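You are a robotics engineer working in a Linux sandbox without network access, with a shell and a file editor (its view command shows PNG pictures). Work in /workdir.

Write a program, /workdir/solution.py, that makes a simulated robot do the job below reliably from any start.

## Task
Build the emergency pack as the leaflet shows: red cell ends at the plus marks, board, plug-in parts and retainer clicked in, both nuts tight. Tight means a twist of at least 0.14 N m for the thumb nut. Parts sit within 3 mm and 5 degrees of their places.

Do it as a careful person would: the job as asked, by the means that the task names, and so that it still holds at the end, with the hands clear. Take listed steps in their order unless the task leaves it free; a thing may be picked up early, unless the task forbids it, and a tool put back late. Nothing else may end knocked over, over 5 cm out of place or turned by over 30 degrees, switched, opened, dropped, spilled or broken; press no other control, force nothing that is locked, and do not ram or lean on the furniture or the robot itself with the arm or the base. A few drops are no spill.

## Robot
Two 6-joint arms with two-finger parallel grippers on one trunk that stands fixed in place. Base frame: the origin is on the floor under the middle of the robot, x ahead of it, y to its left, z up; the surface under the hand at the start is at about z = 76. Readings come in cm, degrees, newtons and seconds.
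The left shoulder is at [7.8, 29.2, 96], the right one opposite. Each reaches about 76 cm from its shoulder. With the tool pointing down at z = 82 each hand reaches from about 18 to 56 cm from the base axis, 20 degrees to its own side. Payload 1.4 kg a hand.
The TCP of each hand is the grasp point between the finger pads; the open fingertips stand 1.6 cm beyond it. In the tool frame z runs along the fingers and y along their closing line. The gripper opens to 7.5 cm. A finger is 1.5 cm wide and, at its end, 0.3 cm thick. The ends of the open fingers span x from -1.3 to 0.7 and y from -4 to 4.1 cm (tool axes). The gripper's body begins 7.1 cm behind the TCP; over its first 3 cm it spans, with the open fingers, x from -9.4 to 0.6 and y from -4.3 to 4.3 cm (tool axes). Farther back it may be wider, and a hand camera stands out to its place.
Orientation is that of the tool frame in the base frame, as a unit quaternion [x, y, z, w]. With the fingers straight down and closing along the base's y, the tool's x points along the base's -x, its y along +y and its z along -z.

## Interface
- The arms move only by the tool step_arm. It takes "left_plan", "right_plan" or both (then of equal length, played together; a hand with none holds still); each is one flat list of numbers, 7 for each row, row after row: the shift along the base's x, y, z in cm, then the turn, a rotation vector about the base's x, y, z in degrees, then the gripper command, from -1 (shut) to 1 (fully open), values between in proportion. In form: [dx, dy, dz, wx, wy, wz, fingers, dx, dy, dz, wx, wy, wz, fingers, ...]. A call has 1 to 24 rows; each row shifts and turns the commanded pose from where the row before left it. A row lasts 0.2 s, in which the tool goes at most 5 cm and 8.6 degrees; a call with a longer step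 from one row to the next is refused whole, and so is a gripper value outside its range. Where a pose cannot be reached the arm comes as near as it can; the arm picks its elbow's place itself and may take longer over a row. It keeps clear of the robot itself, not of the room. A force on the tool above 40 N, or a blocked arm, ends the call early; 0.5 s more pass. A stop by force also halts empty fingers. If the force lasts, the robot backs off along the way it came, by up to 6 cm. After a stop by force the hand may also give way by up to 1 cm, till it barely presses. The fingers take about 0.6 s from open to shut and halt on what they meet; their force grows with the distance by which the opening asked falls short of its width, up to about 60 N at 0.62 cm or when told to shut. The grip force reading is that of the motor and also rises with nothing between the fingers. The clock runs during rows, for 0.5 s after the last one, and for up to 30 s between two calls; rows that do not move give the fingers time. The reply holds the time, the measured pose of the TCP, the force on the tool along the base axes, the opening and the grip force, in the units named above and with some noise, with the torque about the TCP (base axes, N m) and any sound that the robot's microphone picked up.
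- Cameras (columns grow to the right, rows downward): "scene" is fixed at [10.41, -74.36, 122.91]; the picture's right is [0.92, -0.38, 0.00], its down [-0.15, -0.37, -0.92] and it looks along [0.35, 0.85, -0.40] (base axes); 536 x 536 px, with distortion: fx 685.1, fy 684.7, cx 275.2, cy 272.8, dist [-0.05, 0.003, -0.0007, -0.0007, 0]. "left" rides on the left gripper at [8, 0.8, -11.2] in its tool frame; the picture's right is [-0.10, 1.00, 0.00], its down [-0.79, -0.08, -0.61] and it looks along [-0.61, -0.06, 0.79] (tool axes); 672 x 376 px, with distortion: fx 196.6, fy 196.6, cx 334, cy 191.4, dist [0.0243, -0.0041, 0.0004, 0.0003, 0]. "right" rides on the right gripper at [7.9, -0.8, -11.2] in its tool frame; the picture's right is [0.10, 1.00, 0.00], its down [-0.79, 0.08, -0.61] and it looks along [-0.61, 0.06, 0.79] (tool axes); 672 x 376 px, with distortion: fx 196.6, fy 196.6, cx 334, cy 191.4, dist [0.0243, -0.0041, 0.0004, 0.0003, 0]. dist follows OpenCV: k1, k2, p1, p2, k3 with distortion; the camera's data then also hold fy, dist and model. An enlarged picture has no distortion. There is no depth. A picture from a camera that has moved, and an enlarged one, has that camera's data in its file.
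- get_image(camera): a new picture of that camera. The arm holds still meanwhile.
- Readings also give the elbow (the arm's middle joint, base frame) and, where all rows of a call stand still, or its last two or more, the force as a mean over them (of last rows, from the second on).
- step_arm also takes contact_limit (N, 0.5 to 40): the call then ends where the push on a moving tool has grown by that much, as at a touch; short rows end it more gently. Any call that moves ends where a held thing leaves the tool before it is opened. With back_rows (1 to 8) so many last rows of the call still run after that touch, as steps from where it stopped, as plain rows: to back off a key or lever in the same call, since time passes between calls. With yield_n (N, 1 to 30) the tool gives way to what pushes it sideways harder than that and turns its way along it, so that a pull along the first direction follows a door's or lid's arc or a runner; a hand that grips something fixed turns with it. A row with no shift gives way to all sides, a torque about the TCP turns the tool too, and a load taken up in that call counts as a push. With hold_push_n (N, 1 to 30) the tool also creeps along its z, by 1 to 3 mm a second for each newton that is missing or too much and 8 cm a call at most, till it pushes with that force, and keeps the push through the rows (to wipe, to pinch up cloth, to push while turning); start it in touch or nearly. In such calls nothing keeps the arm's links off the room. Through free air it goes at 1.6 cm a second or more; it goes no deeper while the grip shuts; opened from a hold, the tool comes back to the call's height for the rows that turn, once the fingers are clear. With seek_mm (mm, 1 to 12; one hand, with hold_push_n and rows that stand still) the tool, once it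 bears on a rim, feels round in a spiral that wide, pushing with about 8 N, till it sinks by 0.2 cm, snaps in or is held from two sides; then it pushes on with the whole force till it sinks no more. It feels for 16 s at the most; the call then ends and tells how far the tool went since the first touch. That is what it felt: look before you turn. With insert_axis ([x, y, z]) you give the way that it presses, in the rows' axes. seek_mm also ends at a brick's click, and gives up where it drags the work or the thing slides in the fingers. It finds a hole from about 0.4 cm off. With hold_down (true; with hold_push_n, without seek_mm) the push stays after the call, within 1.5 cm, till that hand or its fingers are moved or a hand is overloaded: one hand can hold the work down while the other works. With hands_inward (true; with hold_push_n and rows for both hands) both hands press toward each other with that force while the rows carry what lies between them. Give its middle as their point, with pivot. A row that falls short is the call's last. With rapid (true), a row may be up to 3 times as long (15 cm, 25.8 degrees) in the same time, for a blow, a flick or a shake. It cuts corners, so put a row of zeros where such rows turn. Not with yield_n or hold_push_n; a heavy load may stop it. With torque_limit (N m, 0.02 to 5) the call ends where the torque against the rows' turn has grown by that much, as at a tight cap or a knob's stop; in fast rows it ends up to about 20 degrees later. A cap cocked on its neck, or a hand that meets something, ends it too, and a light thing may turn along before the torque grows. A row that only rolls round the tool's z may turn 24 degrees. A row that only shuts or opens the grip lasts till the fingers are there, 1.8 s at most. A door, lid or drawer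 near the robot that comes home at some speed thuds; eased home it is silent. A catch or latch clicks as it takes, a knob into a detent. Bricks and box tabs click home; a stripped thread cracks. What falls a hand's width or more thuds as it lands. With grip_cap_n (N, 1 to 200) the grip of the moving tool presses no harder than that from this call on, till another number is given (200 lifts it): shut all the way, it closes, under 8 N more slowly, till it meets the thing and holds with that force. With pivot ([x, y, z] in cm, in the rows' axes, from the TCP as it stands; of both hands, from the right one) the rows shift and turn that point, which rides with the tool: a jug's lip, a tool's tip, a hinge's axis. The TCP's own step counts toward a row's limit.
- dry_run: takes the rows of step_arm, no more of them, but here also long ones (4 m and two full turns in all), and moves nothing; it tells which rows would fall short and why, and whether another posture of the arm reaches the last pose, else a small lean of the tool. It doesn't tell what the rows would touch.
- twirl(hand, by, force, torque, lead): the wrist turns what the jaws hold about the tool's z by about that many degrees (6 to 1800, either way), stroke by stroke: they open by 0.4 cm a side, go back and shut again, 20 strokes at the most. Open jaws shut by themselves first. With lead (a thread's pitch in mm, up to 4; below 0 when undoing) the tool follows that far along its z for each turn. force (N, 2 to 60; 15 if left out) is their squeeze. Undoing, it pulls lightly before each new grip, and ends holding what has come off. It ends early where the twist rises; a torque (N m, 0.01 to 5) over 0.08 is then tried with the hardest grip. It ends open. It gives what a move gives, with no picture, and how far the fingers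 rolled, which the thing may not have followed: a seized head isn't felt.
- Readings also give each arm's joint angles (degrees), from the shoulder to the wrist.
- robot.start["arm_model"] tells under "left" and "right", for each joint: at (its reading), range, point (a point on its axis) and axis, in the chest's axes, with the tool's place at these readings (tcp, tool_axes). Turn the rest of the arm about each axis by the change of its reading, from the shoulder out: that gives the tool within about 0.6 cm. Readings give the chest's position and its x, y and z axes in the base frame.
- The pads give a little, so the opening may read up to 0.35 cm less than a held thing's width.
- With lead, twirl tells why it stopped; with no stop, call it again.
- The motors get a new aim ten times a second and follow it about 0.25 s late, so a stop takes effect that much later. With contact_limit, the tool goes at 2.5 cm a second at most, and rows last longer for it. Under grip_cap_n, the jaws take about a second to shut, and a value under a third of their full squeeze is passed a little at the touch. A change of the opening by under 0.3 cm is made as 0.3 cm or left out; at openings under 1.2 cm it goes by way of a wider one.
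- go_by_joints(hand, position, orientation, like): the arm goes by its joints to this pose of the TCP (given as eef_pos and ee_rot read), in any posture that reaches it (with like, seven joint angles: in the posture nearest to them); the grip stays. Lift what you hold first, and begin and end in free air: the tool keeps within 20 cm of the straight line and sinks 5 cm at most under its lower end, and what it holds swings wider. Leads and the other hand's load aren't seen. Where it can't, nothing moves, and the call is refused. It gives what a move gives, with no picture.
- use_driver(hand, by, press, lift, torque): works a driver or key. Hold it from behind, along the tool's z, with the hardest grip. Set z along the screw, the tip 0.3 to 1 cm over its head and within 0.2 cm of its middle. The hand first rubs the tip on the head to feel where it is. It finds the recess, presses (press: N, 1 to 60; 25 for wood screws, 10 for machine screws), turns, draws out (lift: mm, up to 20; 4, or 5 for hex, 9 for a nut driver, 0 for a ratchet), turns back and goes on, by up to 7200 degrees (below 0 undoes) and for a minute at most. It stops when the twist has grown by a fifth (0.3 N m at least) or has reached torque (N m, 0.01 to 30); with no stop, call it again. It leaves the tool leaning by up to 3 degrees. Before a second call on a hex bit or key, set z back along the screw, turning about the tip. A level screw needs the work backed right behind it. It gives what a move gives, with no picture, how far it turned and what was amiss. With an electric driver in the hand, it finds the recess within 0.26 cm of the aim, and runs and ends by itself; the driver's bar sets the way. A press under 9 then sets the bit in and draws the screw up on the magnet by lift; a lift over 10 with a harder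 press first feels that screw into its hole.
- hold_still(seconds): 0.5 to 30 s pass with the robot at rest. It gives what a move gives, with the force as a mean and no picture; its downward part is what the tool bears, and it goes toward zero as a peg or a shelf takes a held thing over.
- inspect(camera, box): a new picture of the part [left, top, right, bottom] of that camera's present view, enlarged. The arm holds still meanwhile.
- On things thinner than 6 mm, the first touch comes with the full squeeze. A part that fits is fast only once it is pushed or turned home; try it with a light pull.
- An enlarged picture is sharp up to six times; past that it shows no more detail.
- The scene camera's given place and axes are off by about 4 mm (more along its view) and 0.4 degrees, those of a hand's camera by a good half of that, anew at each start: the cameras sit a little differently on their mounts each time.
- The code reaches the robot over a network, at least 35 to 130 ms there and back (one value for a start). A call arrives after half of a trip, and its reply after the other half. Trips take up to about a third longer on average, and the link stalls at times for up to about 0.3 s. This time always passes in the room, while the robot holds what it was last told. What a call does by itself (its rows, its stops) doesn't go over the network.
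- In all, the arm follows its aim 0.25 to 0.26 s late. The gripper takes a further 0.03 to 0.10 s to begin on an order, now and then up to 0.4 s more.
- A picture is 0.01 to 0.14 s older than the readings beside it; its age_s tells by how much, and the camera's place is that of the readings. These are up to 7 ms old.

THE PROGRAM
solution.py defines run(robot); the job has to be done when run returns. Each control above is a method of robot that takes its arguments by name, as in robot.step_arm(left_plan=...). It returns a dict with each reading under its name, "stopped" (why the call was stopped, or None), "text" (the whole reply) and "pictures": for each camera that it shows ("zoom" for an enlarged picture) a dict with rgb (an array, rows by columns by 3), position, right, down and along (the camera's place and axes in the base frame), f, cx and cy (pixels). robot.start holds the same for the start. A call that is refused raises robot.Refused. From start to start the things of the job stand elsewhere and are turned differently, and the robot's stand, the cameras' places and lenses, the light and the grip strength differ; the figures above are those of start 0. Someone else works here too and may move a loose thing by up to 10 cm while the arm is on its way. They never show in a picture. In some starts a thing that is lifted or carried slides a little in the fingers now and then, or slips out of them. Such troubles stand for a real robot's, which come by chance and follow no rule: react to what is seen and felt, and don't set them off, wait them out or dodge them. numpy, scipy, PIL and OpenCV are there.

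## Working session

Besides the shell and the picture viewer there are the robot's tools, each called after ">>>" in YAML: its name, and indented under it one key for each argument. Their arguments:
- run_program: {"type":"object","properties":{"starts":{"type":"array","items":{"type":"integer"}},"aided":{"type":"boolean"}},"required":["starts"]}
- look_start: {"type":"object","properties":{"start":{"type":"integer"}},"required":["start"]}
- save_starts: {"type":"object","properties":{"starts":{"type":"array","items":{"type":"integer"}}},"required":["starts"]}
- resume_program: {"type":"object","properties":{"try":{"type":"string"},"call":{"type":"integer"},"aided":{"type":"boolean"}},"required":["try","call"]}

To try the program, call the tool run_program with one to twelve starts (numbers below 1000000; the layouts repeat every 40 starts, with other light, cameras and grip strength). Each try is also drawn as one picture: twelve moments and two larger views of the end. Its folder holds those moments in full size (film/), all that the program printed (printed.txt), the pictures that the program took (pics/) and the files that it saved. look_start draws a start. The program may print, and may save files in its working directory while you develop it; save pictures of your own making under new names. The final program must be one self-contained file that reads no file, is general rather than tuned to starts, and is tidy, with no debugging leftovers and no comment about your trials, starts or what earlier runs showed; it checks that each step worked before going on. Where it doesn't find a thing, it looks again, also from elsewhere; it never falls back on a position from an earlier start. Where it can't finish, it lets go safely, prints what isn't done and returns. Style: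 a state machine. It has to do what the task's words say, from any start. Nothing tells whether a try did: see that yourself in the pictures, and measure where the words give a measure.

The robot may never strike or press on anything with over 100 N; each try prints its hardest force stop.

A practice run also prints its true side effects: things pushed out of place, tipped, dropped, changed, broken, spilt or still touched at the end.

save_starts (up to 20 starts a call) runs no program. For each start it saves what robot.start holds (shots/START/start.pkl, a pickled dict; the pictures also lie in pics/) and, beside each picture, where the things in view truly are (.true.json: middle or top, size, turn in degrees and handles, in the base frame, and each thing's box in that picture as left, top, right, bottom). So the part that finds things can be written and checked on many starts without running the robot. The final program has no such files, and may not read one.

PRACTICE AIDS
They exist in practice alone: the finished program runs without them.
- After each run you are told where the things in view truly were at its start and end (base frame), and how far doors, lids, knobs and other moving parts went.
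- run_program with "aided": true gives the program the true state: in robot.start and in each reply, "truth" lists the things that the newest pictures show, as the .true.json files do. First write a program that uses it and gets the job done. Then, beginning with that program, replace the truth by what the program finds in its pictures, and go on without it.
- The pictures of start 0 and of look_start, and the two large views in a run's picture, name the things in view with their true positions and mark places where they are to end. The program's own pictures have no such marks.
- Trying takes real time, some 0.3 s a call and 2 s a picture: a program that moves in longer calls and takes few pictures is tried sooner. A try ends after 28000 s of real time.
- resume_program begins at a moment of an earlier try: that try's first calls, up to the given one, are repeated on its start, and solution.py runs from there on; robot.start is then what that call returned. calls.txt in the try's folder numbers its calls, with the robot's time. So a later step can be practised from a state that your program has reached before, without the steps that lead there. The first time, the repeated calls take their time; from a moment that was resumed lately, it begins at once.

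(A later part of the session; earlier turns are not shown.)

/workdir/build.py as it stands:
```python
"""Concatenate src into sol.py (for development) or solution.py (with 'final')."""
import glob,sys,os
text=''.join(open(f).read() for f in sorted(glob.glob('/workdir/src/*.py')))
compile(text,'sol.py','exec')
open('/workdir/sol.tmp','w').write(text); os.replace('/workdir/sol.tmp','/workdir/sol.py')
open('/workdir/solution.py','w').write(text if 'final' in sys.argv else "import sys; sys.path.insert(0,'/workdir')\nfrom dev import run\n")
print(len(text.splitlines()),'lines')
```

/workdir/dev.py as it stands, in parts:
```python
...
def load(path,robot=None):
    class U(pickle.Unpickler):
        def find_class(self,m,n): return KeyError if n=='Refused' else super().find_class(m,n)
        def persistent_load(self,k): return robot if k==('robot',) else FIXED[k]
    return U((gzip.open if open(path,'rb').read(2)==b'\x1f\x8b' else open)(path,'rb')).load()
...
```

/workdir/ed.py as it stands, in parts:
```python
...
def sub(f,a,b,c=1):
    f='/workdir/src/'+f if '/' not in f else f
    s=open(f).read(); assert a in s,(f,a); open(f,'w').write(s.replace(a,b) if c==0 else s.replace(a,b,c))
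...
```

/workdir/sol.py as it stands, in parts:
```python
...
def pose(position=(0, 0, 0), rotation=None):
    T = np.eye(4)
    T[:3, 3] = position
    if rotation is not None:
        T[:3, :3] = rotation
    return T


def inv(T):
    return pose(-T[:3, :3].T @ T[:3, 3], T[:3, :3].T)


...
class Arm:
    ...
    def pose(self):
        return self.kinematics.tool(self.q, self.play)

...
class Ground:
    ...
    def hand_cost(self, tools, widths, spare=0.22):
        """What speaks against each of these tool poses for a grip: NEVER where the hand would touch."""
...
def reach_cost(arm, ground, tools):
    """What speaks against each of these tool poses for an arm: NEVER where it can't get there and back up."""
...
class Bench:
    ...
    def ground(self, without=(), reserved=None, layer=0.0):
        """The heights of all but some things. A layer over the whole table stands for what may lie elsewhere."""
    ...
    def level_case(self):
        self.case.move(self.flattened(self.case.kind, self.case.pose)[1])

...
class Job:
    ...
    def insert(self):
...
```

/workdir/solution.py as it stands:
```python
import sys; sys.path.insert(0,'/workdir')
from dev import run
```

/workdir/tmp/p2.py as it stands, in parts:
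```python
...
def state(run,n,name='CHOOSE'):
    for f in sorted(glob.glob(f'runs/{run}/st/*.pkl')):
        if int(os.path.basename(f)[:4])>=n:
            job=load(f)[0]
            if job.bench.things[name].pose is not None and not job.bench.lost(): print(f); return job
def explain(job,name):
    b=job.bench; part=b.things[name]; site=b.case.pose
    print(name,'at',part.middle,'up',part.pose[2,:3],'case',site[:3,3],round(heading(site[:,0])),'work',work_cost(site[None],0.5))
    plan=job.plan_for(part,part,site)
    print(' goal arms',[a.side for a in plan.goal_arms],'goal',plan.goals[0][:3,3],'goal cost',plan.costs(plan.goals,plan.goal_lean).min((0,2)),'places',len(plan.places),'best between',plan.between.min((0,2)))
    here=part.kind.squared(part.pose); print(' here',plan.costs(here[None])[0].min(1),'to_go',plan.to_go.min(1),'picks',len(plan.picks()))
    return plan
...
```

```bash
cd /workdir && cat src/e_arm.py; cat tmp/p2.py; cat dev.py | head -120; cat tr.sh lg.sh
```

```text
# -------------------------------------------------------------------- arms

class Trouble(Exception):
    """A step did not work out."""


class OutOfSight(Trouble):
    """No hand's camera can be brought to show a place."""


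PLAY = np.array([0.1, 0.0, 0.0, 0.0, 0.08, 0.0])
RUN_UP = 6 * PLAY
FULL_OPENING = 7.5
FIRM, GENTLE = 200.0, 15.0   # caps on the grip (N): none for pushing and turning, and that for carrying small parts
SEATED = 0.35                # a part that is no higher than this above its seat has found it


class Kinematics:
    """What lies between an arm's readings and its true pose."""

    # Six each: the joints' offsets, their sag under load, the camera's seat, and the arm's (shift, tilt, reach).
    USUAL = np.array([0, 0, 0, 0, 0, 0, 0, 0.03, 0.08, 0.7, 0.3, 0, 0, 0, 0, 0, 0, 0, 0, 0, 0, 0, -0.4, 0.3])
    SPREAD = np.array([1, 1.5, 1.5, 2.5, 2.5, 4, 1e-3, 0.06, 0.12, 0.35, 0.7, 1e-3,
                       0.02, 0.04, 0.08, 0.2, 0.2, 0.2, 0.5, 0.4, 0.3, 0.4, 0.6, 0.25])

    def __init__(self, side):
        self.side, self.seat, self.errors = side, camera_mount(side), self.USUAL.copy()

    @property
    def mount(self):
        return nudge(self.seat, self.errors[12:18])

    def outward(self, q):
        return rz(SIDE[self.side] * q[0])[:, 0]

    def base(self, q):
        """How the whole arm is displaced in a posture."""
        at = pose(arm_base(self.side))
        return nudge(at, np.append(self.errors[18:23], 0)) @ shifted(inv(at), self.errors[23] * self.outward(q))

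    def drift(self, q, play):
        return self.errors[:6] + self.errors[6:12] * gravity_torques(self.side, q) - play

    def tool(self, q, play):
        return self.base(q) @ forward(self.side, q + self.drift(q, play))

    def reading(self, T, play):
        """The joint readings at which the tool truly has pose T."""
        q = inverse(self.side, shifted(T, 0.1 * (arm_base(self.side) - T[:3, 3])))
        for _ in range(3):
            q = inverse(self.side, inv(self.base(q)) @ T) - self.drift(q, play)
        return q


class Arm:
    """One arm with its hand and camera. Poses given to it and by it are true ones."""

    def __init__(self, robot, side):
        self.robot, self.side = robot, side
        self.kinematics = Kinematics(side)
        self.q, self.play = None, np.zeros(6)
        self.clicks = 0          # how many it has heard
        self.note(robot.start)
        self.grip = self.opening
        self.cap = FIRM
        self.load = None         # the thing in the hand
        self.load_width = 0.0
        self.table_colour = None
        lens = robot.start["pictures"][side]
        self.focus, self.image_centre = float(lens["f"]), np.array([lens["cx"], lens["cy"]], float)
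        self.image_size = np.array(lens["rgb"].shape[1::-1], float)

    def note(self, reply):
        self.read = pose(reply[self.side + "_eef_pos"], Rotation.from_quat(reply[self.side + "_ee_rot"]).as_matrix())
        q, coarse = inverse(self.side, self.read), np.delete(reply[self.side + "_joint angles"], 2)
        q = q if np.abs(q - coarse).max() < 1 else coarse
        if self.q is not None:
            self.play = np.clip(self.play + q - self.q, -PLAY, PLAY)
        self.q = q
        self.opening = reply[self.side + "_opening"]
        self.force = np.array(reply.get(self.side + "_mean force", reply[self.side + "_force"]))
        self.twist = reply[self.side + "_ft_torque"][2]
        self.clicks += any(sound in reply.get("text", "") for sound in ("heard: snap", "heard: click"))
        return reply

    def call(self, control, **arguments):
        try:
            return getattr(self.robot, control)(**arguments)
        except self.robot.Refused as refusal:
            raise Trouble(f"the robot refused: {refusal}") from refusal

    @property
    def pose(self):
        return self.kinematics.tool(self.q, self.play)

    @property
    def camera(self):
        return self.pose @ self.kinematics.mount

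    @property
    def command(self):
        return float(np.clip(2 * self.grip / FULL_OPENING - 1, -1, 1))

    def reading_for(self, T):
        q = self.kinematics.reading(T, self.play)
        if np.isnan(q).any():
            raise Trouble("a pose lies out of reach")
        change = q - self.q
        return q + np.where(np.abs(change) > 0.3 * PLAY, np.sign(change) * PLAY - self.play, 0)

    def rows(self, rows, **options):
        """Play rows of shift and turn with the present grip."""
        for first in range(0, len(rows), 24):
            plan = [float(v) for row in rows[first:first + 24] for v in (*row, self.command)]
            reply = self.note(self.call("step_arm", **{self.side + "_plan": plan}, **options))
            if reply["stopped"]:
                raise Trouble(f"the {self.side} arm was {reply['stopped']}")

    def way(self, angles, step=4.0, turn=8.0):
        """The poses, at most `step` and `turn` apart, on the way through these joint readings."""
        poses, q = [self.read], self.q
        for goal in angles:
            probes = [forward(self.side, q + (goal - q) * f) for f in np.linspace(0, 1, 9)]
            lengths = np.linalg.norm([gap(a, b) for a, b in zip(probes, probes[1:])], axis=2)
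            count = max(1, math.ceil(8 * (lengths / [step, turn]).max()))
            poses += [forward(self.side, q + (goal - q) * k / count) for k in range(1, count + 1)]
            q = goal
        return poses

    def can_follow(self, poses):
        """Whether the robot expects to get through these poses."""
        poses = [poses[k] for k in np.linspace(0, len(poses) - 1, min(len(poses), 25)).round().astype(int)]
        plan = [float(v) for a, b in zip(poses, poses[1:]) for v in (*np.concatenate(gap(a, b)), self.command)]
        try:
            reply = self.robot.dry_run(**{self.side + "_plan": plan})
        except self.robot.Refused:
            return False
        return not any("fall short" in key for key in reply)

    def follow(self, poses):
        self.rows([np.concatenate(gap(a, b)) for a, b in zip(poses, poses[1:])])

    def line(self, T, step=1.5, turn=6.0):
        """Go straight to a pose."""
        shift, twist = gap(self.read, forward(self.side, self.reading_for(T)))
        count = max(1, math.ceil(np.linalg.norm(shift) / step), math.ceil(np.linalg.norm(twist) / turn))
        self.rows([np.append(shift, twist) / count] * count)

    def arrive(self, T, route):
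        """Go by some joint readings to a pose, at last slowly and always from the side that settles the play."""
        self.follow(self.way(route + [self.reading_for(T) - RUN_UP], *((4.0, 8.0) if self.load is None else (3.0, 6.0))))
        if np.linalg.norm(gap(self.pose, T)[0]) > 2.5:
            raise Trouble(f"the {self.side} arm did not get there")
        self.line(T, 0.2, 0.3)

    def shift(self, by):
        self.rows([np.append(by, np.zeros(3))])

    def settle(self, T, within=0.05, tries=5):
        """Go straight to a pose and take up what the soft joints leave over."""
        for _ in range(tries):
            shift, twist = gap(self.pose, T)
            if np.linalg.norm(shift) > 0.4 or np.linalg.norm(twist) > 8 * within:
                self.line(T)
            elif np.linalg.norm(shift * [1, 1, 0.3]) > within:
                self.shift(0.6 * shift)

    def descend(self, T, step=0.25, force=4.0):
        """Go down to a pose step by step; tells whether something stopped the hand with this force."""
        free, lag, push = self.force[2], 0.0, 0.0
        while self.pose[2, 3] > T[2, 3] + 0.06 and not (lag > 0.2 and push > force or lag > 4):
            left = T[:3, 3] - self.pose[:3, 3]
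            move = np.append(0.5 * left[:2] * (push < 3), max(left[2], -step))
            self.shift(move)
            lag += self.pose[2, 3] - T[2, 3] + left[2] - move[2]
            push = self.force[2] - free
        stopped = lag > 0.2 and push > force or lag > 4
        give = max(lag, 0.2) / max(push, 4)
        for _ in range(4):
            if self.force[2] - free > 3 and lag > 0.15:
                self.shift(Z * give * (self.force[2] - free - 1))
        return stopped

    def push(self, z, entry, most):
        """Push down for the tool to get to height z, gently while above `entry`; it ends at a click."""
        free, clicks = self.force[2], self.clicks
        for _ in range(50):
            left, force = self.pose[2, 3] - z, self.force[2] - free
            if self.clicks > clicks or force > np.interp(left, [SEATED, entry], [most, min(most, 8)]) or left < -0.7:
                break
            self.shift(-Z * (0.25 if force > 12 else 0.15))
        return self.force[2] - free

    def ease(self, force):
        """Take back a push of this force."""
        free = self.force[2] - force
        for _ in range(8):
            if self.force[2] - free > 2.5:
                self.shift(Z * (self.force[2] - free) / 25)

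    def fingers(self, opening, cap=FIRM):
        options = {} if cap == self.cap else {"grip_cap_n": cap}
        self.grip, self.cap = opening, cap
        self.rows([np.zeros(6)], **options)

    def rest(self, seconds=0.5):
        return self.note(self.call("hold_still", seconds=seconds))

    def picture(self, box):
        """An enlarged picture of a part of the hand camera's view."""
        reply = self.call("inspect", camera=self.side, box=[int(round(v)) for v in box])
        view = View(reply["pictures"]["zoom"], self.camera)
        view.posture, view.table, view.own_screens = (self.side, self.q, self.play), self.table_colour, 2
        tool = inv(self.kinematics.mount)
        view.screens = [(fingers_shape(self.opening), tool, 0.08), (GRIPPER_BODY, tool, 0.2)]
        return view

    def look(self, points, margin=0.5, most=6.0):
        """A picture, enlarged as far as it still shows these points."""
        seen = apply(inv(self.camera), np.reshape(points, (-1, 3)))
        depth = np.maximum(seen[:, 2:], 3.0)
        pixels, pad = seen[:, :2] / depth * self.focus + self.image_centre, margin / depth * self.focus
        low, high = np.clip([(pixels - pad).min(0), (pixels + pad).max(0)], 0, self.image_size)
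        size = self.image_size * np.clip(((high - low) / self.image_size).max(), 1 / most, 1)
        corner = np.clip((low + high - size) / 2, 0, self.image_size - size)
        return self.picture([*corner, *(corner + size)])
from dev import *
def state(run,n,name='CHOOSE'):
    for f in sorted(glob.glob(f'runs/{run}/st/*.pkl')):
        if int(os.path.basename(f)[:4])>=n:
            job=load(f)[0]
            if job.bench.things[name].pose is not None and not job.bench.lost(): print(f); return job
def explain(job,name):
    b=job.bench; part=b.things[name]; site=b.case.pose
    print(name,'at',part.middle,'up',part.pose[2,:3],'case',site[:3,3],round(heading(site[:,0])),'work',work_cost(site[None],0.5))
    plan=job.plan_for(part,part,site)
    print(' goal arms',[a.side for a in plan.goal_arms],'goal',plan.goals[0][:3,3],'goal cost',plan.costs(plan.goals,plan.goal_lean).min((0,2)),'places',len(plan.places),'best between',plan.between.min((0,2)))
    here=part.kind.squared(part.pose); print(' here',plan.costs(here[None])[0].min(1),'to_go',plan.to_go.min(1),'picks',len(plan.picks()))
    return plan
if __name__=='__main__':
  for run,n,name in (('033_start19',1507,'nut 2'),('033_start86',1546,'nut 2'),('033_start17',1620,'nut 2'),('033_start56',803,'mains'),('033_start13',1097,'mains'),('033_start18',1294,'mains'),('033_start14',467,'fuse'),('033_start15',1892,'cover')):
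    job=state(run,n,name)
    try: plan=explain(job,name)
    except Exception as e: print(' err',repr(e))
"""Development harness: logs, overlays and resumable state round the real program."""
import gzip,sys,os,pickle,time,traceback,glob
os.environ.setdefault('OPENBLAS_NUM_THREADS','1')
import numpy as np, cv2, sol, devlib
cv2.setNumThreads(1)
from sol import *
np.set_printoptions(precision=2,suppress=True,linewidth=220)
LOG=[None]; N=[0]; ROBOT=[None]
NAME={'pack case':'case','pack cover':'cover','control board':'board','battery cell':'cell','thumb nut':'nut','cell rest':'rest','kitting block':'block','leaflet':'leaflet','fuse carrier':'fuse','current selector':'selector','test button':'button','lamp terminal':'lamp','mains terminal':'mains','cell retainer':'retainer'}
Refused=KeyError
def log(*a):
    if LOG[0] is None: return print(*a)
    print(*a,file=LOG[0],flush=True)
class Proxy:
    def __init__(self,robot): self._r=robot; self.calls=0; self.t=robot.start.get('t',0); self.truth={}; self.start=robot.start; self.Refused=robot.Refused
    def __getattr__(self,k):
        f=getattr(self._r,k)
        def call(**kw):
            self.calls+=1
            try: r=f(**kw)
            except self.Refused as e: log('   REFUSED',k,e); raise
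            self.t=r.get('t',self.t)
            for t in r.get('truth',[]):
                n=NAME.get(t['name'],'other'); L=self.truth.setdefault(n,[]); L[:]=[u for u in L if n in('cell','nut') and np.linalg.norm(np.subtract(u['centre'],t['centre']))>1][-4:]+[t]
            if k=='dry_run':
                if any('fall short' in x for x in r): log('   dry:',[v for x,v in r.items() if 'fall short' in x][0][:150])
            elif k not in('inspect','get_image'):
                ex=[l for l in r['text'].split('\n') if l and not l.startswith(('t:','left_','right_','chest','left joints','right joints','truth','stops so far'))]
                opts={a:b for a,b in kw.items() if not a.endswith('_plan') and a!='seconds'}
                if ex or opts or r.get('stopped'):
                    s=kw.get('hand') or ('left' if 'left_plan' in kw else 'right')
                    log(f'   #{self.calls} {k} {opts} F',r[s+'_force'],'g',r[s+'_grip_force'],'M',r[s+'_ft_torque'][2],'o',r[s+'_opening'],'z',r[s+'_eef_pos'][2],'|',r.get('stopped') or '','|',' '.join(ex)[:400])
            return r
        return call
def _get(self):
    d=dict(self.__dict__); d.pop('smooth'); return d
def _set(self,d):
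    self.__dict__.update(d); self.smooth=cv2.GaussianBlur(self.rgb.astype(np.float32),(0,0),0.8)
View.__getstate__=_get; View.__setstate__=_set
FIXED={**{('kind',k):v for k,v in KINDS.items()},**{('shape',k):v for k,v in SHAPES.items()}}; IDS={id(v):k for k,v in FIXED.items()}
def save(obj,path):
    class P(pickle.Pickler):
        def persistent_id(self,o): return ('robot',) if isinstance(o,Proxy) else IDS.get(id(o))
    with gzip.open(path,'wb',compresslevel=1) as f: P(f).dump(obj)
def load(path,robot=None):
    class U(pickle.Unpickler):
        def find_class(self,m,n): return KeyError if n=='Refused' else super().find_class(m,n)
        def persistent_load(self,k): return robot if k==('robot',) else FIXED[k]
    return U((gzip.open if open(path,'rb').read(2)==b'\x1f\x8b' else open)(path,'rb')).load()
def draw(view,items,tag):
    N[0]+=1; name=f'dbg/{N[0]:03d}_{tag}'.replace(' ','')
    cv2.imwrite(name+'.jpg',devlib.overlay(vars(sol),view,items,1,f'{N[0]} {tag}')); save((view,items),name+'.pkl'); return N[0]
def vs_truth(name,middle):
    L=ROBOT[0].truth.get(name.split()[0]) if ROBOT[0] else None
    if not L: return ''
    t=min(L,key=lambda t:np.linalg.norm(middle-t['centre'])); return f"err {middle-t['centre']} (true yaw {t['yaw']} tilt {t['tilt']})"
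def wrap_method(cls,name):
    def deco(hook):
        f=getattr(cls,name); setattr(cls,name,lambda *a,**k: hook(f,*a,**k))
    return deco
exec(open('/workdir/hooks.py').read())
def upgrade(job,r):
    """Give an old pickled state the attributes that were added since."""
    class S: start=pickle.load(open('/workdir/shots/0/start.pkl','rb')); Refused=KeyError
    new=Job(S)
    for a,b in [(job,new),(job.worker,new.worker),(job.bench,new.bench),*zip(job.worker.arms,new.worker.arms),*zip(job.bench.things.values(),new.bench.things.values())]:
        for k,v in vars(b).items(): a.__dict__.setdefault(k,v)
    job.worker.__dict__.pop('refused',None)
def run(robot):
    os.makedirs('dbg',exist_ok=True); os.makedirs('st',exist_ok=True); LOG[0]=open('log.txt','w'); r=ROBOT[0]=Proxy(robot); t0=time.time()
    cfg=eval(open('/workdir/cfg.txt').read())
    if robot.start.get('t',1)>0:
        job,r.calls,r.t,r.truth=load(cfg['resume'],r); log('resumed',cfg['resume'],job.state); upgrade(job,r)
    else: job=Job(r)
    if 'hook' in cfg: exec(open(cfg['hook']).read(),{**globals(),'job':job,'r':r})
    try:
        while job.state is not None:
            name=job.state.name; th=getattr(job,'thing',None)
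            log(f'[{r.calls}] t={r.t:.0f} cpu={time.process_time():.0f} {name} {th.name if th else ""}')
            if not os.path.exists(f'st/{r.calls:04d}_{name}.pkl'): save((job,r.calls,r.t,r.truth),f'st/{r.calls:04d}_{name}.pkl')
            if name in cfg.get('stop',()) or (th and f'{name} {th.name}' in cfg.get('stop',())) or time.time()-t0>cfg.get('limit',1e9): break
            job.step()
    except Exception:
        log(traceback.format_exc()); print(traceback.format_exc()[-600:])
    log(f'END calls {r.calls} t={r.t:.0f} cpu={time.process_time():.0f} real={time.time()-t0:.0f}')
#!/bin/bash
# compact story of runs: tr.sh 030
for d in runs/$1_start${2:-*}; do echo "== $d $(tail -1 $d/log.txt)"; awk '/^\[/{s=$1" "$4" "$5" "$6} /TROUBLE/{sub(/  TROUBLE/,""); print "  " s ":" $0}' $d/log.txt | cut -c1-150 | uniq -f1 | head -${3:-14}; done
#!/bin/bash
# lg.sh run from to [width]: the log between two call numbers, compact
awk -v a=$2 -v b=$3 '/^\[/{n=substr($1,2)+0} n>=a&&n<=b' runs/$1/log.txt | grep -v "grip_cap_n\|held err\|| stops so far: [0-9]*$" | sed -E 's/ cpu=[0-9]+//; s/ sw-?[0-9.]+//; s/dry: row [0-9, ]+\(/dry: (/; s/ +/ /g' | cut -c1-${4:-130} | uniq -w 30
```

```bash
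cd /workdir && cat > tmp/a1.py <<'EOF'
import sys; sys.path.insert(0,'tmp')
from p2 import *
for run,n,name in (('033_start19',1507,'nut 2'),('033_start86',1546,'nut 2'),('033_start17',1620,'nut 2'),('033_start15',1892,'cover')):
    job=state(run,n,name); b=job.bench
    print('case before',b.case.pose[2]); b.level_case(); print('case after',b.case.pose[2], b.case.pose[:3,3])
    print('seat',b.things[name].seat[2], b.things[name].seat[:3,3])
    plan=explain(job,name)
    tools=(plan.goals[:,None]@plan.grasps).reshape(-1,4,4); lean=np.degrees(np.arccos(np.clip(-tools[:,2,2],-1,1)))
    k=lean<plan.goal_lean; print('n within lean',k.sum(),lean.min())
    if k.any():
      for arm in plan.goal_arms:
        rc=reach_cost(arm,plan.ground,tools[k]); hc=plan.ground.hand_cost(tools[k],np.tile(plan.widths,len(plan.goals))[k]); print(arm.side,'reach',rc.min(),'hand',hc.min(),(rc+hc).min())
EOF
./py tmp/a1.py; cat hooks.py | head -70
```

```text
runs/033_start19/st/1550_CHOOSE.pkl
case before [ 0.    0.    0.98 76.  ]
case after [ 0.    0.    0.97 76.  ] [39.16  6.1  76.  ]
seat [0.  0.  1.  3.9] [-12.7   0.    3.9]
nut 2 at [ 43.92 -22.22  76.65] up [0. 0. 1.] case [39.16  6.1  76.  ] -89 work [0.31]
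 goal arms ['left'] goal [38.95 18.82 79.74] goal cost [1000000. 1000000.] places 144 best between [0. 0.]
 here [1.19 0.  ] to_go [1000000. 1000000.] picks 0
n within lean 0 14.017301363970397
runs/033_start86/st/1589_CHOOSE.pkl
case before [-0.    0.    0.95 76.  ]
case after [-0.    0.    0.91 76.  ] [41.82 -7.03 76.  ]
seat [0.  0.  1.  3.9] [-12.7   0.    3.9]
nut 2 at [ 27.19 -17.19  76.65] up [0. 0. 1.] case [41.82 -7.03 76.  ] -82 work [0.54]
 goal arms ['left'] goal [40.17  5.44 79.55] goal cost [1000000. 1000000.] places 144 best between [0. 0.]
 here [0.35 0.  ] to_go [1000000. 1000000.] picks 0
n within lean 0 24.64636922018702
runs/033_start17/st/1675_CHOOSE.pkl
case before [ 0.   -0.    0.99 76.  ]
case after [ 0.   -0.    0.97 76.  ] [40.22 10.86 76.  ]
seat [0.  0.  1.  3.9] [-12.7   0.    3.9]
nut 2 at [28.55  2.94 76.65] up [0. 0. 1.] case [40.22 10.86 76.  ] -91 work [0.5]
 goal arms ['left'] goal [40.42 23.58 79.79] goal cost [1000000. 1000000.] places 118 best between [0. 0.]
 here [0.  0.1] to_go [1000000. 1000000.] picks 0
n within lean 0 13.312987307269818
runs/033_start15/st/1914_CHOOSE.pkl
case before [ 0.   -0.01  0.23 76.  ]
case after [ 0.01 -0.01  0.05 76.  ] [43.84 10.53 76.  ]
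seat [0.  0.  1.  1.3] [0.  0.  1.3]
cover at [31.94 12.83 77.3 ] up [ 0. -0.  1.] case [43.84 10.53 76.  ] -108 work [1000004.41]
 goal arms ['left', 'right'] goal [43.82 10.52 76.07] goal cost [1000000. 1000000.] places 52 best between [0. 0.]
 here [0.   0.06] to_go [1000000. 1000000.] picks 0
n within lean 0 86.99083387719423
@wrap_method(Job,'calibrate')
def _(f,self):
    out=f(self); C=self.worker.calibration
    log('  misses',np.sort(list(C.solve().values())).round(0))
    for a in self.worker.arms: log('  ',a.side,a.kinematics.errors)
    for k,T in C.marks.items(): log('  ',k,round(heading(T[:,0]),1),vs_truth(k,apply(T,KINDS[k].centre)))
    L=self.bench.leaflet; log('   leaflet',round(heading(L[:,0])-90,1),vs_truth('leaflet',apply(L,[9.65,0,13.3])))
    return out
LAST={}
@wrap_method(Guess,'refine')
def _(f,self,sil,*a):
    out=f(self,sil,*a); self.view=sil.view; return out
_rg=sol.ranked_guesses
def _ranked(guesses):
    R=_rg(guesses); g=R[0][1]
    if LAST.get('v') is not g.view:
        LAST['v']=g.view; n=draw(g.view,[(g.kind.shape,g.pose)],g.kind.name)
        log(f'    view {n}',' | '.join(f'{h.kind.name[:4]} {m:.2f} s{h.supports[-1]:.2f} a{h.agreed[-1]/h.areas[-1]:.2f} d{h.kind.turn_between(h.pose,g.pose):.0f}' for m,h in R[:4]))
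    return R
sol.ranked_guesses=_ranked
@wrap_method(Worker,'examine')
def _(f,self,place,things):
    log('  examine',place,[t.name for t in things]); t=f(self,place,things)
    if t: log('  found',t.name,t.middle,'up',t.pose[2,:3],'yaw x/y',round(heading(t.pose[:,0])),round(heading(t.pose[:,1])),vs_truth(t.name,t.middle))
    return t
_fs=sol.find_shape
def _find(shape,T,view,spread,reach):
    fit=_fs(shape,T,view,spread,reach); LAST['fit']=(shape,T,fit); LAST['view']=view; LAST.get('all',[]).append(fit); return fit
sol.find_shape=_find
def fitlog(tag,view,frame=np.eye(4)):
    shape,T,fit=LAST['fit']; n=draw(view,[(shape,fit.pose)],tag); c=shape.corners().mean(0); R=frame[:3,:3]
    log(f'    {n} {tag} s{fit.support:.2f} n{fit.count} sw{getattr(fit,"swell",0):.3f} moved',R.T@(apply(fit.pose,c)-apply(T,c)),(R.T@gap(T,fit.pose)[1]).round(1))
@wrap_method(Fitter,'measure')
def _(f,self,arm,view,thing,*a,**k):
    try: return f(self,arm,view,thing,*a,**k)
    finally: fitlog(thing.name,view)
@wrap_method(Fitter,'measure_load')
def _(f,self,arm,view,*a,**k):
    th=arm.load; before=th.in_hand; LAST['all']=[]
    try: return f(self,arm,view,*a,**k)
    finally:
        tool=view.camera@inv(arm.kinematics.mount); A=LAST.pop('all'); fit=next((x for x in A if np.allclose(x.pose,tool@th.in_hand)),A[0])
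        LAST['fit']=(LAST['fit'][0],tool@before,fit); fitlog('held_'+th.name,view,arm.pose)
        if len(A)>1: log('      wide',np.array([x.support for x in A]))
        if ROBOT[0] and ROBOT[0].truth: log('      held',vs_truth(th.name,apply(tool@th.in_hand,th.kind.centre)))
@wrap_method(Fitter,'find_in_seat')
def _(f,self,arm,thing):
    out=f(self,arm,thing); fitlog('seat_'+thing.name,LAST['view']); truth_rel(self.bench,thing); return out
def truth_rel(b,th):
    r=ROBOT[0]
    if not r.truth: return
    c=r.truth['case'][0]; C=pose([c['centre'][0],c['centre'][1],76],rz(c['yaw'])); want=apply(inv(b.case.pose)@th.home,th.kind.centre)
    L=[(apply(inv(C),t['centre']),t) for t in r.truth[th.kind.name]]; p,t=min(L,key=lambda x:np.linalg.norm(x[0]-want))
    log('   truth in case',th.name,p,'want',want,'yaw',t['yaw']-c['yaw'],'tilt',t['tilt'],'case',c['centre'],c['yaw'])
def tilt(T): return round(angle_between(T[:3,2],-Z)),round(heading(T[:3,1]))
@wrap_method(Fitter,'pick')
def _(f,self,arm,th,grasp,width):
    tool=th.kind.squared(th.pose)@grasp; log('  pick',arm.side,th.name,th.middle,f'width {width:.2f} lean/y',tilt(tool),'q',inverse(arm.side,tool).round())
    out=f(self,arm,th,grasp,width); log('   ->',out,'opening',arm.opening); return out
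@wrap_method(Fitter,'hover')
def _(f,self,arm,tool,*a):
    if arm.load: log('  hover',arm.side,tool[:3,3],'lean/y',tilt(tool),'q',inverse(arm.side,tool).round())
    return f(self,arm,tool,*a)
TRACE=[None]
@wrap_method(Arm,'shift')
def _(f,self,by):
    c=self.clicks; f(self,by)
    if TRACE[0] is not None: TRACE[0].append((self.pose[2,3],self.force[2],self.clicks-c))
def traced(tag,z0,f,arm,*a,**k):
    TRACE[0]=[]; f0=arm.force[2]
```

```bash
cd /workdir && sed -n 1,110p src/a_geometry.py; cat > tmp/a2.py <<'EOF'
from dev import *
for run in sorted(glob.glob('runs/033_*')):
    out=[]
    fs=sorted(glob.glob(run+'/st/*.pkl'))
    for f in fs[-1:-len(fs):-max(1,len(fs)//9)][::-1]:
        job=load(f)[0]; T=job.bench.case.pose
        if T is not None: out.append(f"{os.path.basename(f)[:4]}:{np.abs(T[:3,:3]@T[:3,:3].T-np.eye(3)).max():.0e}")
    print(run[9:],*out)
EOF
./py tmp/a2.py
```

```text
import contextlib
import copy
import enum
import functools
import itertools
import math

import cv2
import numpy as np
from scipy import ndimage
from scipy.spatial import cKDTree
from scipy.spatial.transform import Rotation

# ---------------------------------------------------------------- geometry
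# Lengths are in cm and angles in degrees. A pose is a 4 x 4 matrix.

TABLE_Z = 76.0
X, Y, Z = np.eye(3)


def unit(v):
    v = np.asarray(v, float)
    return v / max(np.linalg.norm(v), 1e-12)


def grid(*axes):
    return np.stack(np.meshgrid(*axes, indexing="ij"), -1).reshape(-1, len(axes)).astype(float)


def rot(vector):
    """Rotation matrix of a rotation vector."""
    return cv2.Rodrigues(np.radians(np.asarray(vector, float)))[0]


def rotvec(matrix):
    return np.degrees(Rotation.from_matrix(matrix[:3, :3]).as_rotvec())


def rx(a):
    c, s = math.cos(math.radians(a)), math.sin(math.radians(a))
    return np.array([[1, 0, 0], [0, c, -s], [0, s, c]])


def ry(a):
    c, s = math.cos(math.radians(a)), math.sin(math.radians(a))
    return np.array([[c, 0, s], [0, 1, 0], [-s, 0, c]])


def rz(a):
    c, s = math.cos(math.radians(a)), math.sin(math.radians(a))
    return np.array([[c, -s, 0], [s, c, 0], [0, 0, 1]])


def pose(position=(0, 0, 0), rotation=None):
    T = np.eye(4)
    T[:3, 3] = position
    if rotation is not None:
        T[:3, :3] = rotation
    return T


def inv(T):
    return pose(-T[:3, :3].T @ T[:3, 3], T[:3, :3].T)


def apply(T, points):
    return np.asarray(points, float) @ T[:3, :3].T + T[:3, 3]


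def shifted(T, by):
    return pose(T[:3, 3] + by, T[:3, :3])


def gap(A, B):
    """Shift and turn, in the outer axes, that take pose A to pose B."""
    return B[:3, 3] - A[:3, 3], rotvec(B[:3, :3] @ A[:3, :3].T)


def alike(A, B, shift, turn):
    return bool((np.linalg.norm(gap(A, B), axis=1) < [shift, turn]).all())


def wrap(angle):
    return (angle + 180.0) % 360.0 - 180.0


def heading(v):
    return math.degrees(math.atan2(v[1], v[0]))


def angle_between(a, b):
    return math.degrees(math.acos(np.clip(unit(a) @ unit(b), -1, 1)))


def tool_down(yaw=0.0, lean=0.0):
    """Tool axes with the camera behind the heading `yaw`; `lean` swings the fingers ahead."""
    return rz(yaw) @ ry(180.0 - lean)


# -------------------------------------------------------------- kinematics

SIDE = {"left": -1.0, "right": 1.0}
JOINT_LOW = np.array([-148.0, -88.0, 20.0, -88.0, 2.0, -118.0])
JOINT_HIGH = np.array([173.0, 118.0, 175.0, 88.0, 178.0, 118.0])
SHOULDER_OUT, UPPER_ARM, WRIST_LINK = 2.0, 26.4, 7.4
FOREARM = np.array([-6.0, 0.0, 24.5])
WRIST_TO_TCP = np.array([4.45, 0.0, 16.6])


def arm_base(side):
start12 0262:2e-15 0536:5e-10 0806:6e-05 1078:2e-13 1423:9e-05 1745:1e-14 1820:7e-12 1892:9e-10 1966:5e-07 2047:1e-04
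start13 0262:2e-15 0463:9e-12 0777:2e-08 1051:5e-06 1516:2e-03 1901:4e-09 2130:6e-05 2405:2e-12 2665:1e-05
start14 0067:1e-15 0265:3e-15 0292:9e-14 0344:7e-13 0354:1e-12 0402:3e-12 0431:6e-12 0467:1e-10 0503:4e-10 0519:2e-09 0527:2e-09
start15 0070:4e-16 0484:2e-11 0722:7e-08 0871:2e-05 1107:8e-02 1303:2e-11 1542:4e-07 1726:7e-04 1903:2e+00 2006:4e+17
start17 0400:5e-13 0572:1e-09 0758:1e-06 0919:1e-03 1058:1e-15 1157:4e-13 1334:2e-10 1572:4e-04 1675:3e-02
start18 0378:8e-14 0536:9e-11 0740:6e-09 1030:5e-08 1181:3e-06 1294:8e-04 1430:6e-03 1520:5e-02 1622:4e+00
start19 0271:5e-15 0418:6e-12 0587:3e-09 0726:4e-07 0876:2e-04 1000:2e-15 1121:9e-13 1268:2e-10 1469:6e-05 1550:3e-02
start56 0131:1e-15 0455:3e-12 0630:4e-10 0814:3e-06 0992:6e-03 1161:2e-12 1388:1e-06 1631:1e-11 1903:9e-05 2119:5e-14
start86 0410:7e-12 0538:5e-10 0710:2e-07 0851:6e-05 0996:8e-03 1130:8e-13 1307:8e-10 1505:2e-04 1589:1e-01
start91 0275:4e-15 0470:1e-11 0672:2e-08 0886:8e-05 1038:4e-15 1183:4e-12 1309:5e-10 1430:1e-07 1554:6e-05 1667:8e-03
```

```bash
cd /workdir && cat > tmp/e.py <<'EOF'
from ed import *
sub('a_geometry','''    return pose(-T[:3, :3].T @ T[:3, 3], T[:3, :3].T)
''','''    return np.linalg.inv(T)
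''')
EOF
cat ed.py | head -20; PYTHONPATH=. python3 tmp/e.py; python3 build.py; ./tr.sh 033 '*' 20
```

```text
"""Small editing helpers."""
def sub(f,a,b,c=1):
    f='/workdir/src/'+f if '/' not in f else f
    s=open(f).read(); assert a in s,(f,a); open(f,'w').write(s.replace(a,b) if c==0 else s.replace(a,b,c))
def between(f,a,b,new):
    """Replace from the start of a up to (not including) b; b None = end of file."""
    f='/workdir/src/'+f if '/' not in f else f
    s=open(f).read(); i=s.index(a); j=len(s) if b is None else s.index(b,i+1); open(f,'w').write(s[:i]+new+s[j:])
2958 lines
== runs/033_start12 END calls 2051 t=2505 cpu=433 real=4365
  [935] CHECK cell 2: the case is not where it was
  [1518] THREAD nut 2: the case is not where it was
  [1706] SET_DOWN nut 2: the left arm was stopped in row 2 (left hand): the force on the tool passed its limit at 45 N (the readings are from after th
  [1715] SET_DOWN nut 2: the left arm was stopped in row 2 (left hand): the force on the tool passed its limit at 59 N (the readings are from after th
  [1724] SET_DOWN nut 2: the left arm was stopped in row 2 (left hand): the force on the tool passed its limit at 46 N (the readings are from after th
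  [1733] SET_DOWN nut 2: the left arm was stopped in row 2 (left hand): the force on the tool passed its limit at 54 N (the readings are from after th
  [1742] SET_DOWN nut 2: the left arm was stopped in row 2 (left hand): the force on the tool passed its limit at 50 N (the readings are from after th
  [1751] SET_DOWN nut 2: the left arm was stopped in row 2 (left hand): the force on the tool passed its limit at 51 N (the readings are from after th
  [1760] SET_DOWN nut 2: the left arm was stopped in row 2 (left hand): the force on the tool passed its limit at 52 N (the readings are from after th
  [1769] SET_DOWN nut 2: the left arm was stopped in row 2 (left hand): the force on the tool passed its limit at 42 N (the readings are from after th
  [1778] SET_DOWN nut 2: the left arm was stopped in row 2 (left hand): the force on the tool passed its limit at 55 N (the readings are from after th
  [1787] SET_DOWN nut 2: the left arm was stopped in row 2 (left hand): the force on the tool passed its limit at 50 N (the readings are from after th
  [1796] SET_DOWN nut 2: the left arm was stopped in row 2 (left hand): the force on the tool passed its limit at 48 N (the readings are from after th
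  [1805] SET_DOWN nut 2: the left arm was stopped in row 2 (left hand): the force on the tool passed its limit at 51 N (the readings are from after th
  [1814] SET_DOWN nut 2: the left arm was stopped in row 2 (left hand): the force on the tool passed its limit at 54 N (the readings are from after th
  [1823] SET_DOWN nut 2: the left arm was stopped in row 2 (left hand): the force on the tool passed its limit at 49 N (the readings are from after th
  [1832] SET_DOWN nut 2: the left arm was stopped in row 2 (left hand): the force on the tool passed its limit at 46 N (the readings are from after th
  [1841] SET_DOWN nut 2: the left arm was stopped in row 2 (left hand): the force on the tool passed its limit at 48 N (the readings are from after th
  [1850] SET_DOWN nut 2: the left arm was stopped in row 2 (left hand): the force on the tool passed its limit at 49 N (the readings are from after th
  [1859] SET_DOWN nut 2: the left arm was stopped in row 2 (left hand): the force on the tool passed its limit at 47 N (the readings are from after th
== runs/033_start13 END calls 2672 t=3400 cpu=635 real=4837
  [664] CARRY mains : the right arm was stopped in row 19 (right hand): the held thing left the tool; the commanded pose is now the measured one
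  [899] PICK mains : the mains is not where it was
  [1097] CHOOSE button : there is no way to go on with the mains
  [1321] CHOOSE mains : there is no way to go on with the mains
  [1377] PICK mains : the mains has been moved
  [1384] PICK mains : the fingers meet something beside the mains
  [1637] CARRY mains : the right arm was stopped in row 4 (right hand): the held thing left the tool; the commanded pose is now the measured one
  [1732] INSERT mains : the board is not where it was
  [1842] CARRY cell 2: the right arm was stopped in row 10 (right hand): the held thing left the tool; the commanded pose is now the measured one
  [2252] SCREW nut 1: the case is not where it was
== runs/033_start14 END calls 531 t=661 cpu=141 real=915
  [344] PICK selector : the selector is not where it was
  [467] CHOOSE selector : there is no way to go on with the fuse
  [495] CHOOSE fuse : there is no way to go on with the fuse
== runs/033_start15 END calls 2010 t=2254 cpu=313 real=2941
  [429] PICK selector : the fingers meet something beside the selector
  [737] PICK mains : the fingers meet something beside the mains
  [1107] INSERT cell 1: the case is not where it was
  [1545] INSERT cover : the cover does not go in
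  [1851] INSERT cover : the left arm was stopped in row 1 (left hand): the force on the tool passed its limit at 41 N (the readings are from after the
  [1870] INSERT cover : the left arm was stopped in row 4 (left hand): the force on the tool passed its limit at 46 N (the readings are from after the
  [1892] CHOOSE cover : there is no way to go on with the cover
  [1991] CHOOSE case : there is no way to go on with the cover
  [1991] LOCATE case : a pose lies out of reach
  [1994] LOCATE case : the left arm finds no way out
  [1996] LOCATE case : a pose lies out of reach
  [1998] CHOOSE case : there is no way to go on with the cover
== runs/033_start17 END calls 1678 t=1950 cpu=235 real=2561
  [733] SET_DOWN button : something lies under the button
  [1034] INSERT cell 3: the case is not where it was
  [1088] PICK retainer : the retainer is not where it was
  [1132] PICK retainer : the fingers meet something beside the retainer
  [1604] CARRY nut 2: the left arm was stopped in row 6 (left hand): the held thing left the tool; the commanded pose is now the measured one
  [1620] CHOOSE nut 2: there is no way to go on with the nut 2
== runs/033_start18 END calls 1626 t=2171 cpu=522 real=2696
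  [540] SET_DOWN fuse : something lies under the fuse
  [736] PICK mains : the mains is not where it was
  [754] PICK mains : the fingers did not close on the mains
  [1199] SET_DOWN button : the button has slid in the hand
  [1294] CHOOSE button : there is no way to go on with the mains
  [1355] PICK mains : the fingers did not close on the mains
  [1510] PICK mains : the mains is not where it was
  [1542] PICK mains : the fingers did not close on the mains
  [1574] CHOOSE mains : there is no way to go on with the mains
== runs/033_start19 END calls 1553 t=1783 cpu=219 real=2357
  [975] INSERT cell 2: the case is not where it was
  [1180] PICK cover : a pose lies out of reach
  [1507] CHOOSE nut 1: there is no way to go on with the nut 2
  [1518] CHOOSE nut 2: there is no way to go on with the nut 2
== runs/033_start56 END calls 2127 t=2695 cpu=306 real=4291
  [562] CARRY mains : the right arm was stopped in row 24 (right hand): the held thing left the tool; the commanded pose is now the measured one
  [625] SET_DOWN lamp : the lamp has slid in the hand
  [803] CHOOSE button : there is no way to go on with the mains
  [814] CHOOSE mains : there is no way to go on with the mains
  [1034] INSERT cell 3: the case is not where it was
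  [1225] CARRY nut 1: the right arm was stopped in row 6 (right hand): the held thing left the tool; the commanded pose is now the measured one
  [1499] SCREW nut 1: the case is not where it was
  [2119] SCREW nut 1: the nut 1 does not get tight
== runs/033_start86 END calls 1592 t=1844 cpu=225 real=2417
  [408] CHECK board : the board is not in its seat
  [1023] CHECK button : the board is not where it was
  [1546] CHOOSE nut 1: there is no way to go on with the nut 2
  [1557] CHOOSE nut 2: there is no way to go on with the nut 2
== runs/033_start91 END calls 1667 t=1639 cpu=237 real=1926
  [444] SET_DOWN fuse : something lies under the fuse
  [650] PICK lamp : the fingers meet something beside the lamp
  [886] CARRY cell 1: the right arm was stopped in row 18 (right hand): the held thing left the tool; the commanded pose is now the measured one
  [1022] CHECK cell 3: the case is not where it was
  [1122] PICK cover : the left arm was stopped in row 16 (left hand): the arm was blocked (arm near the robot's body); the commanded pose is now the m
  [1127] PICK cover : no arm gets to the cover
  [1138] PICK cover : the right arm was stopped in row 21 (right hand): the arm was blocked (arm near the robot's body); the commanded pose is now the
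  [1146] PICK cover : no arm gets to the cover
  [1266] CHOOSE nut 2: there is no way to go on with the cover
  [1277] PICK cover : a pose lies out of reach
  [1284] PICK cover : the left arm was stopped in row 3 (left hand): the arm was blocked (arm near the robot's body); the commanded pose is now the me
  [1292] PICK cover : the right arm was stopped in row 21 (right hand): the arm was blocked (arm near the robot's body); the commanded pose is now the
  [1309] PICK cover : no arm gets to the cover
  [1411] CHOOSE cover : there is no way to go on with the cover
  [1422] PICK cover : the left arm was stopped in row 13 (left hand): the arm was blocked (arm near the robot's body); the commanded pose is now the m
  [1430] PICK cover : no arm gets to the cover
  [1444] PICK cover : the right arm was stopped in row 22 (right hand): the arm was blocked (arm near the robot's body); the commanded pose is now the
  [1455] PICK cover : no arm gets to the cover
  [1554] CHOOSE cover : there is no way to go on with the cover
  [1565] PICK cover : the left arm was stopped in row 13 (left hand): the arm was blocked (arm near the robot's body); the commanded pose is now the mTraceback (most recent call last):
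  File "/workdir/tmp/e.py", line 2, in <module>
    sub('a_geometry','''    return pose(-T[:3, :3].T @ T[:3, 3], T[:3, :3].T)
    ~~~^^^^^^^^^^^^^^^^^^^^^^^^^^^^^^^^^^^^^^^^^^^^^^^^^^^^^^^^^^^^^^^^^^^^^^
    ''','''    return np.linalg.inv(T)
    ^^^^^^^^^^^^^^^^^^^^^^^^^^^^^^^^^^
    ''')
    ^^^^
  File "/workdir/ed.py", line 4, in sub
    s=open(f).read(); assert a in s,(f,a); open(f,'w').write(s.replace(a,b) if c==0 else s.replace(a,b,c))
      ~~~~^^^
FileNotFoundError: [Errno 2] No such file or directory: '/workdir/src/a_geometry'
```

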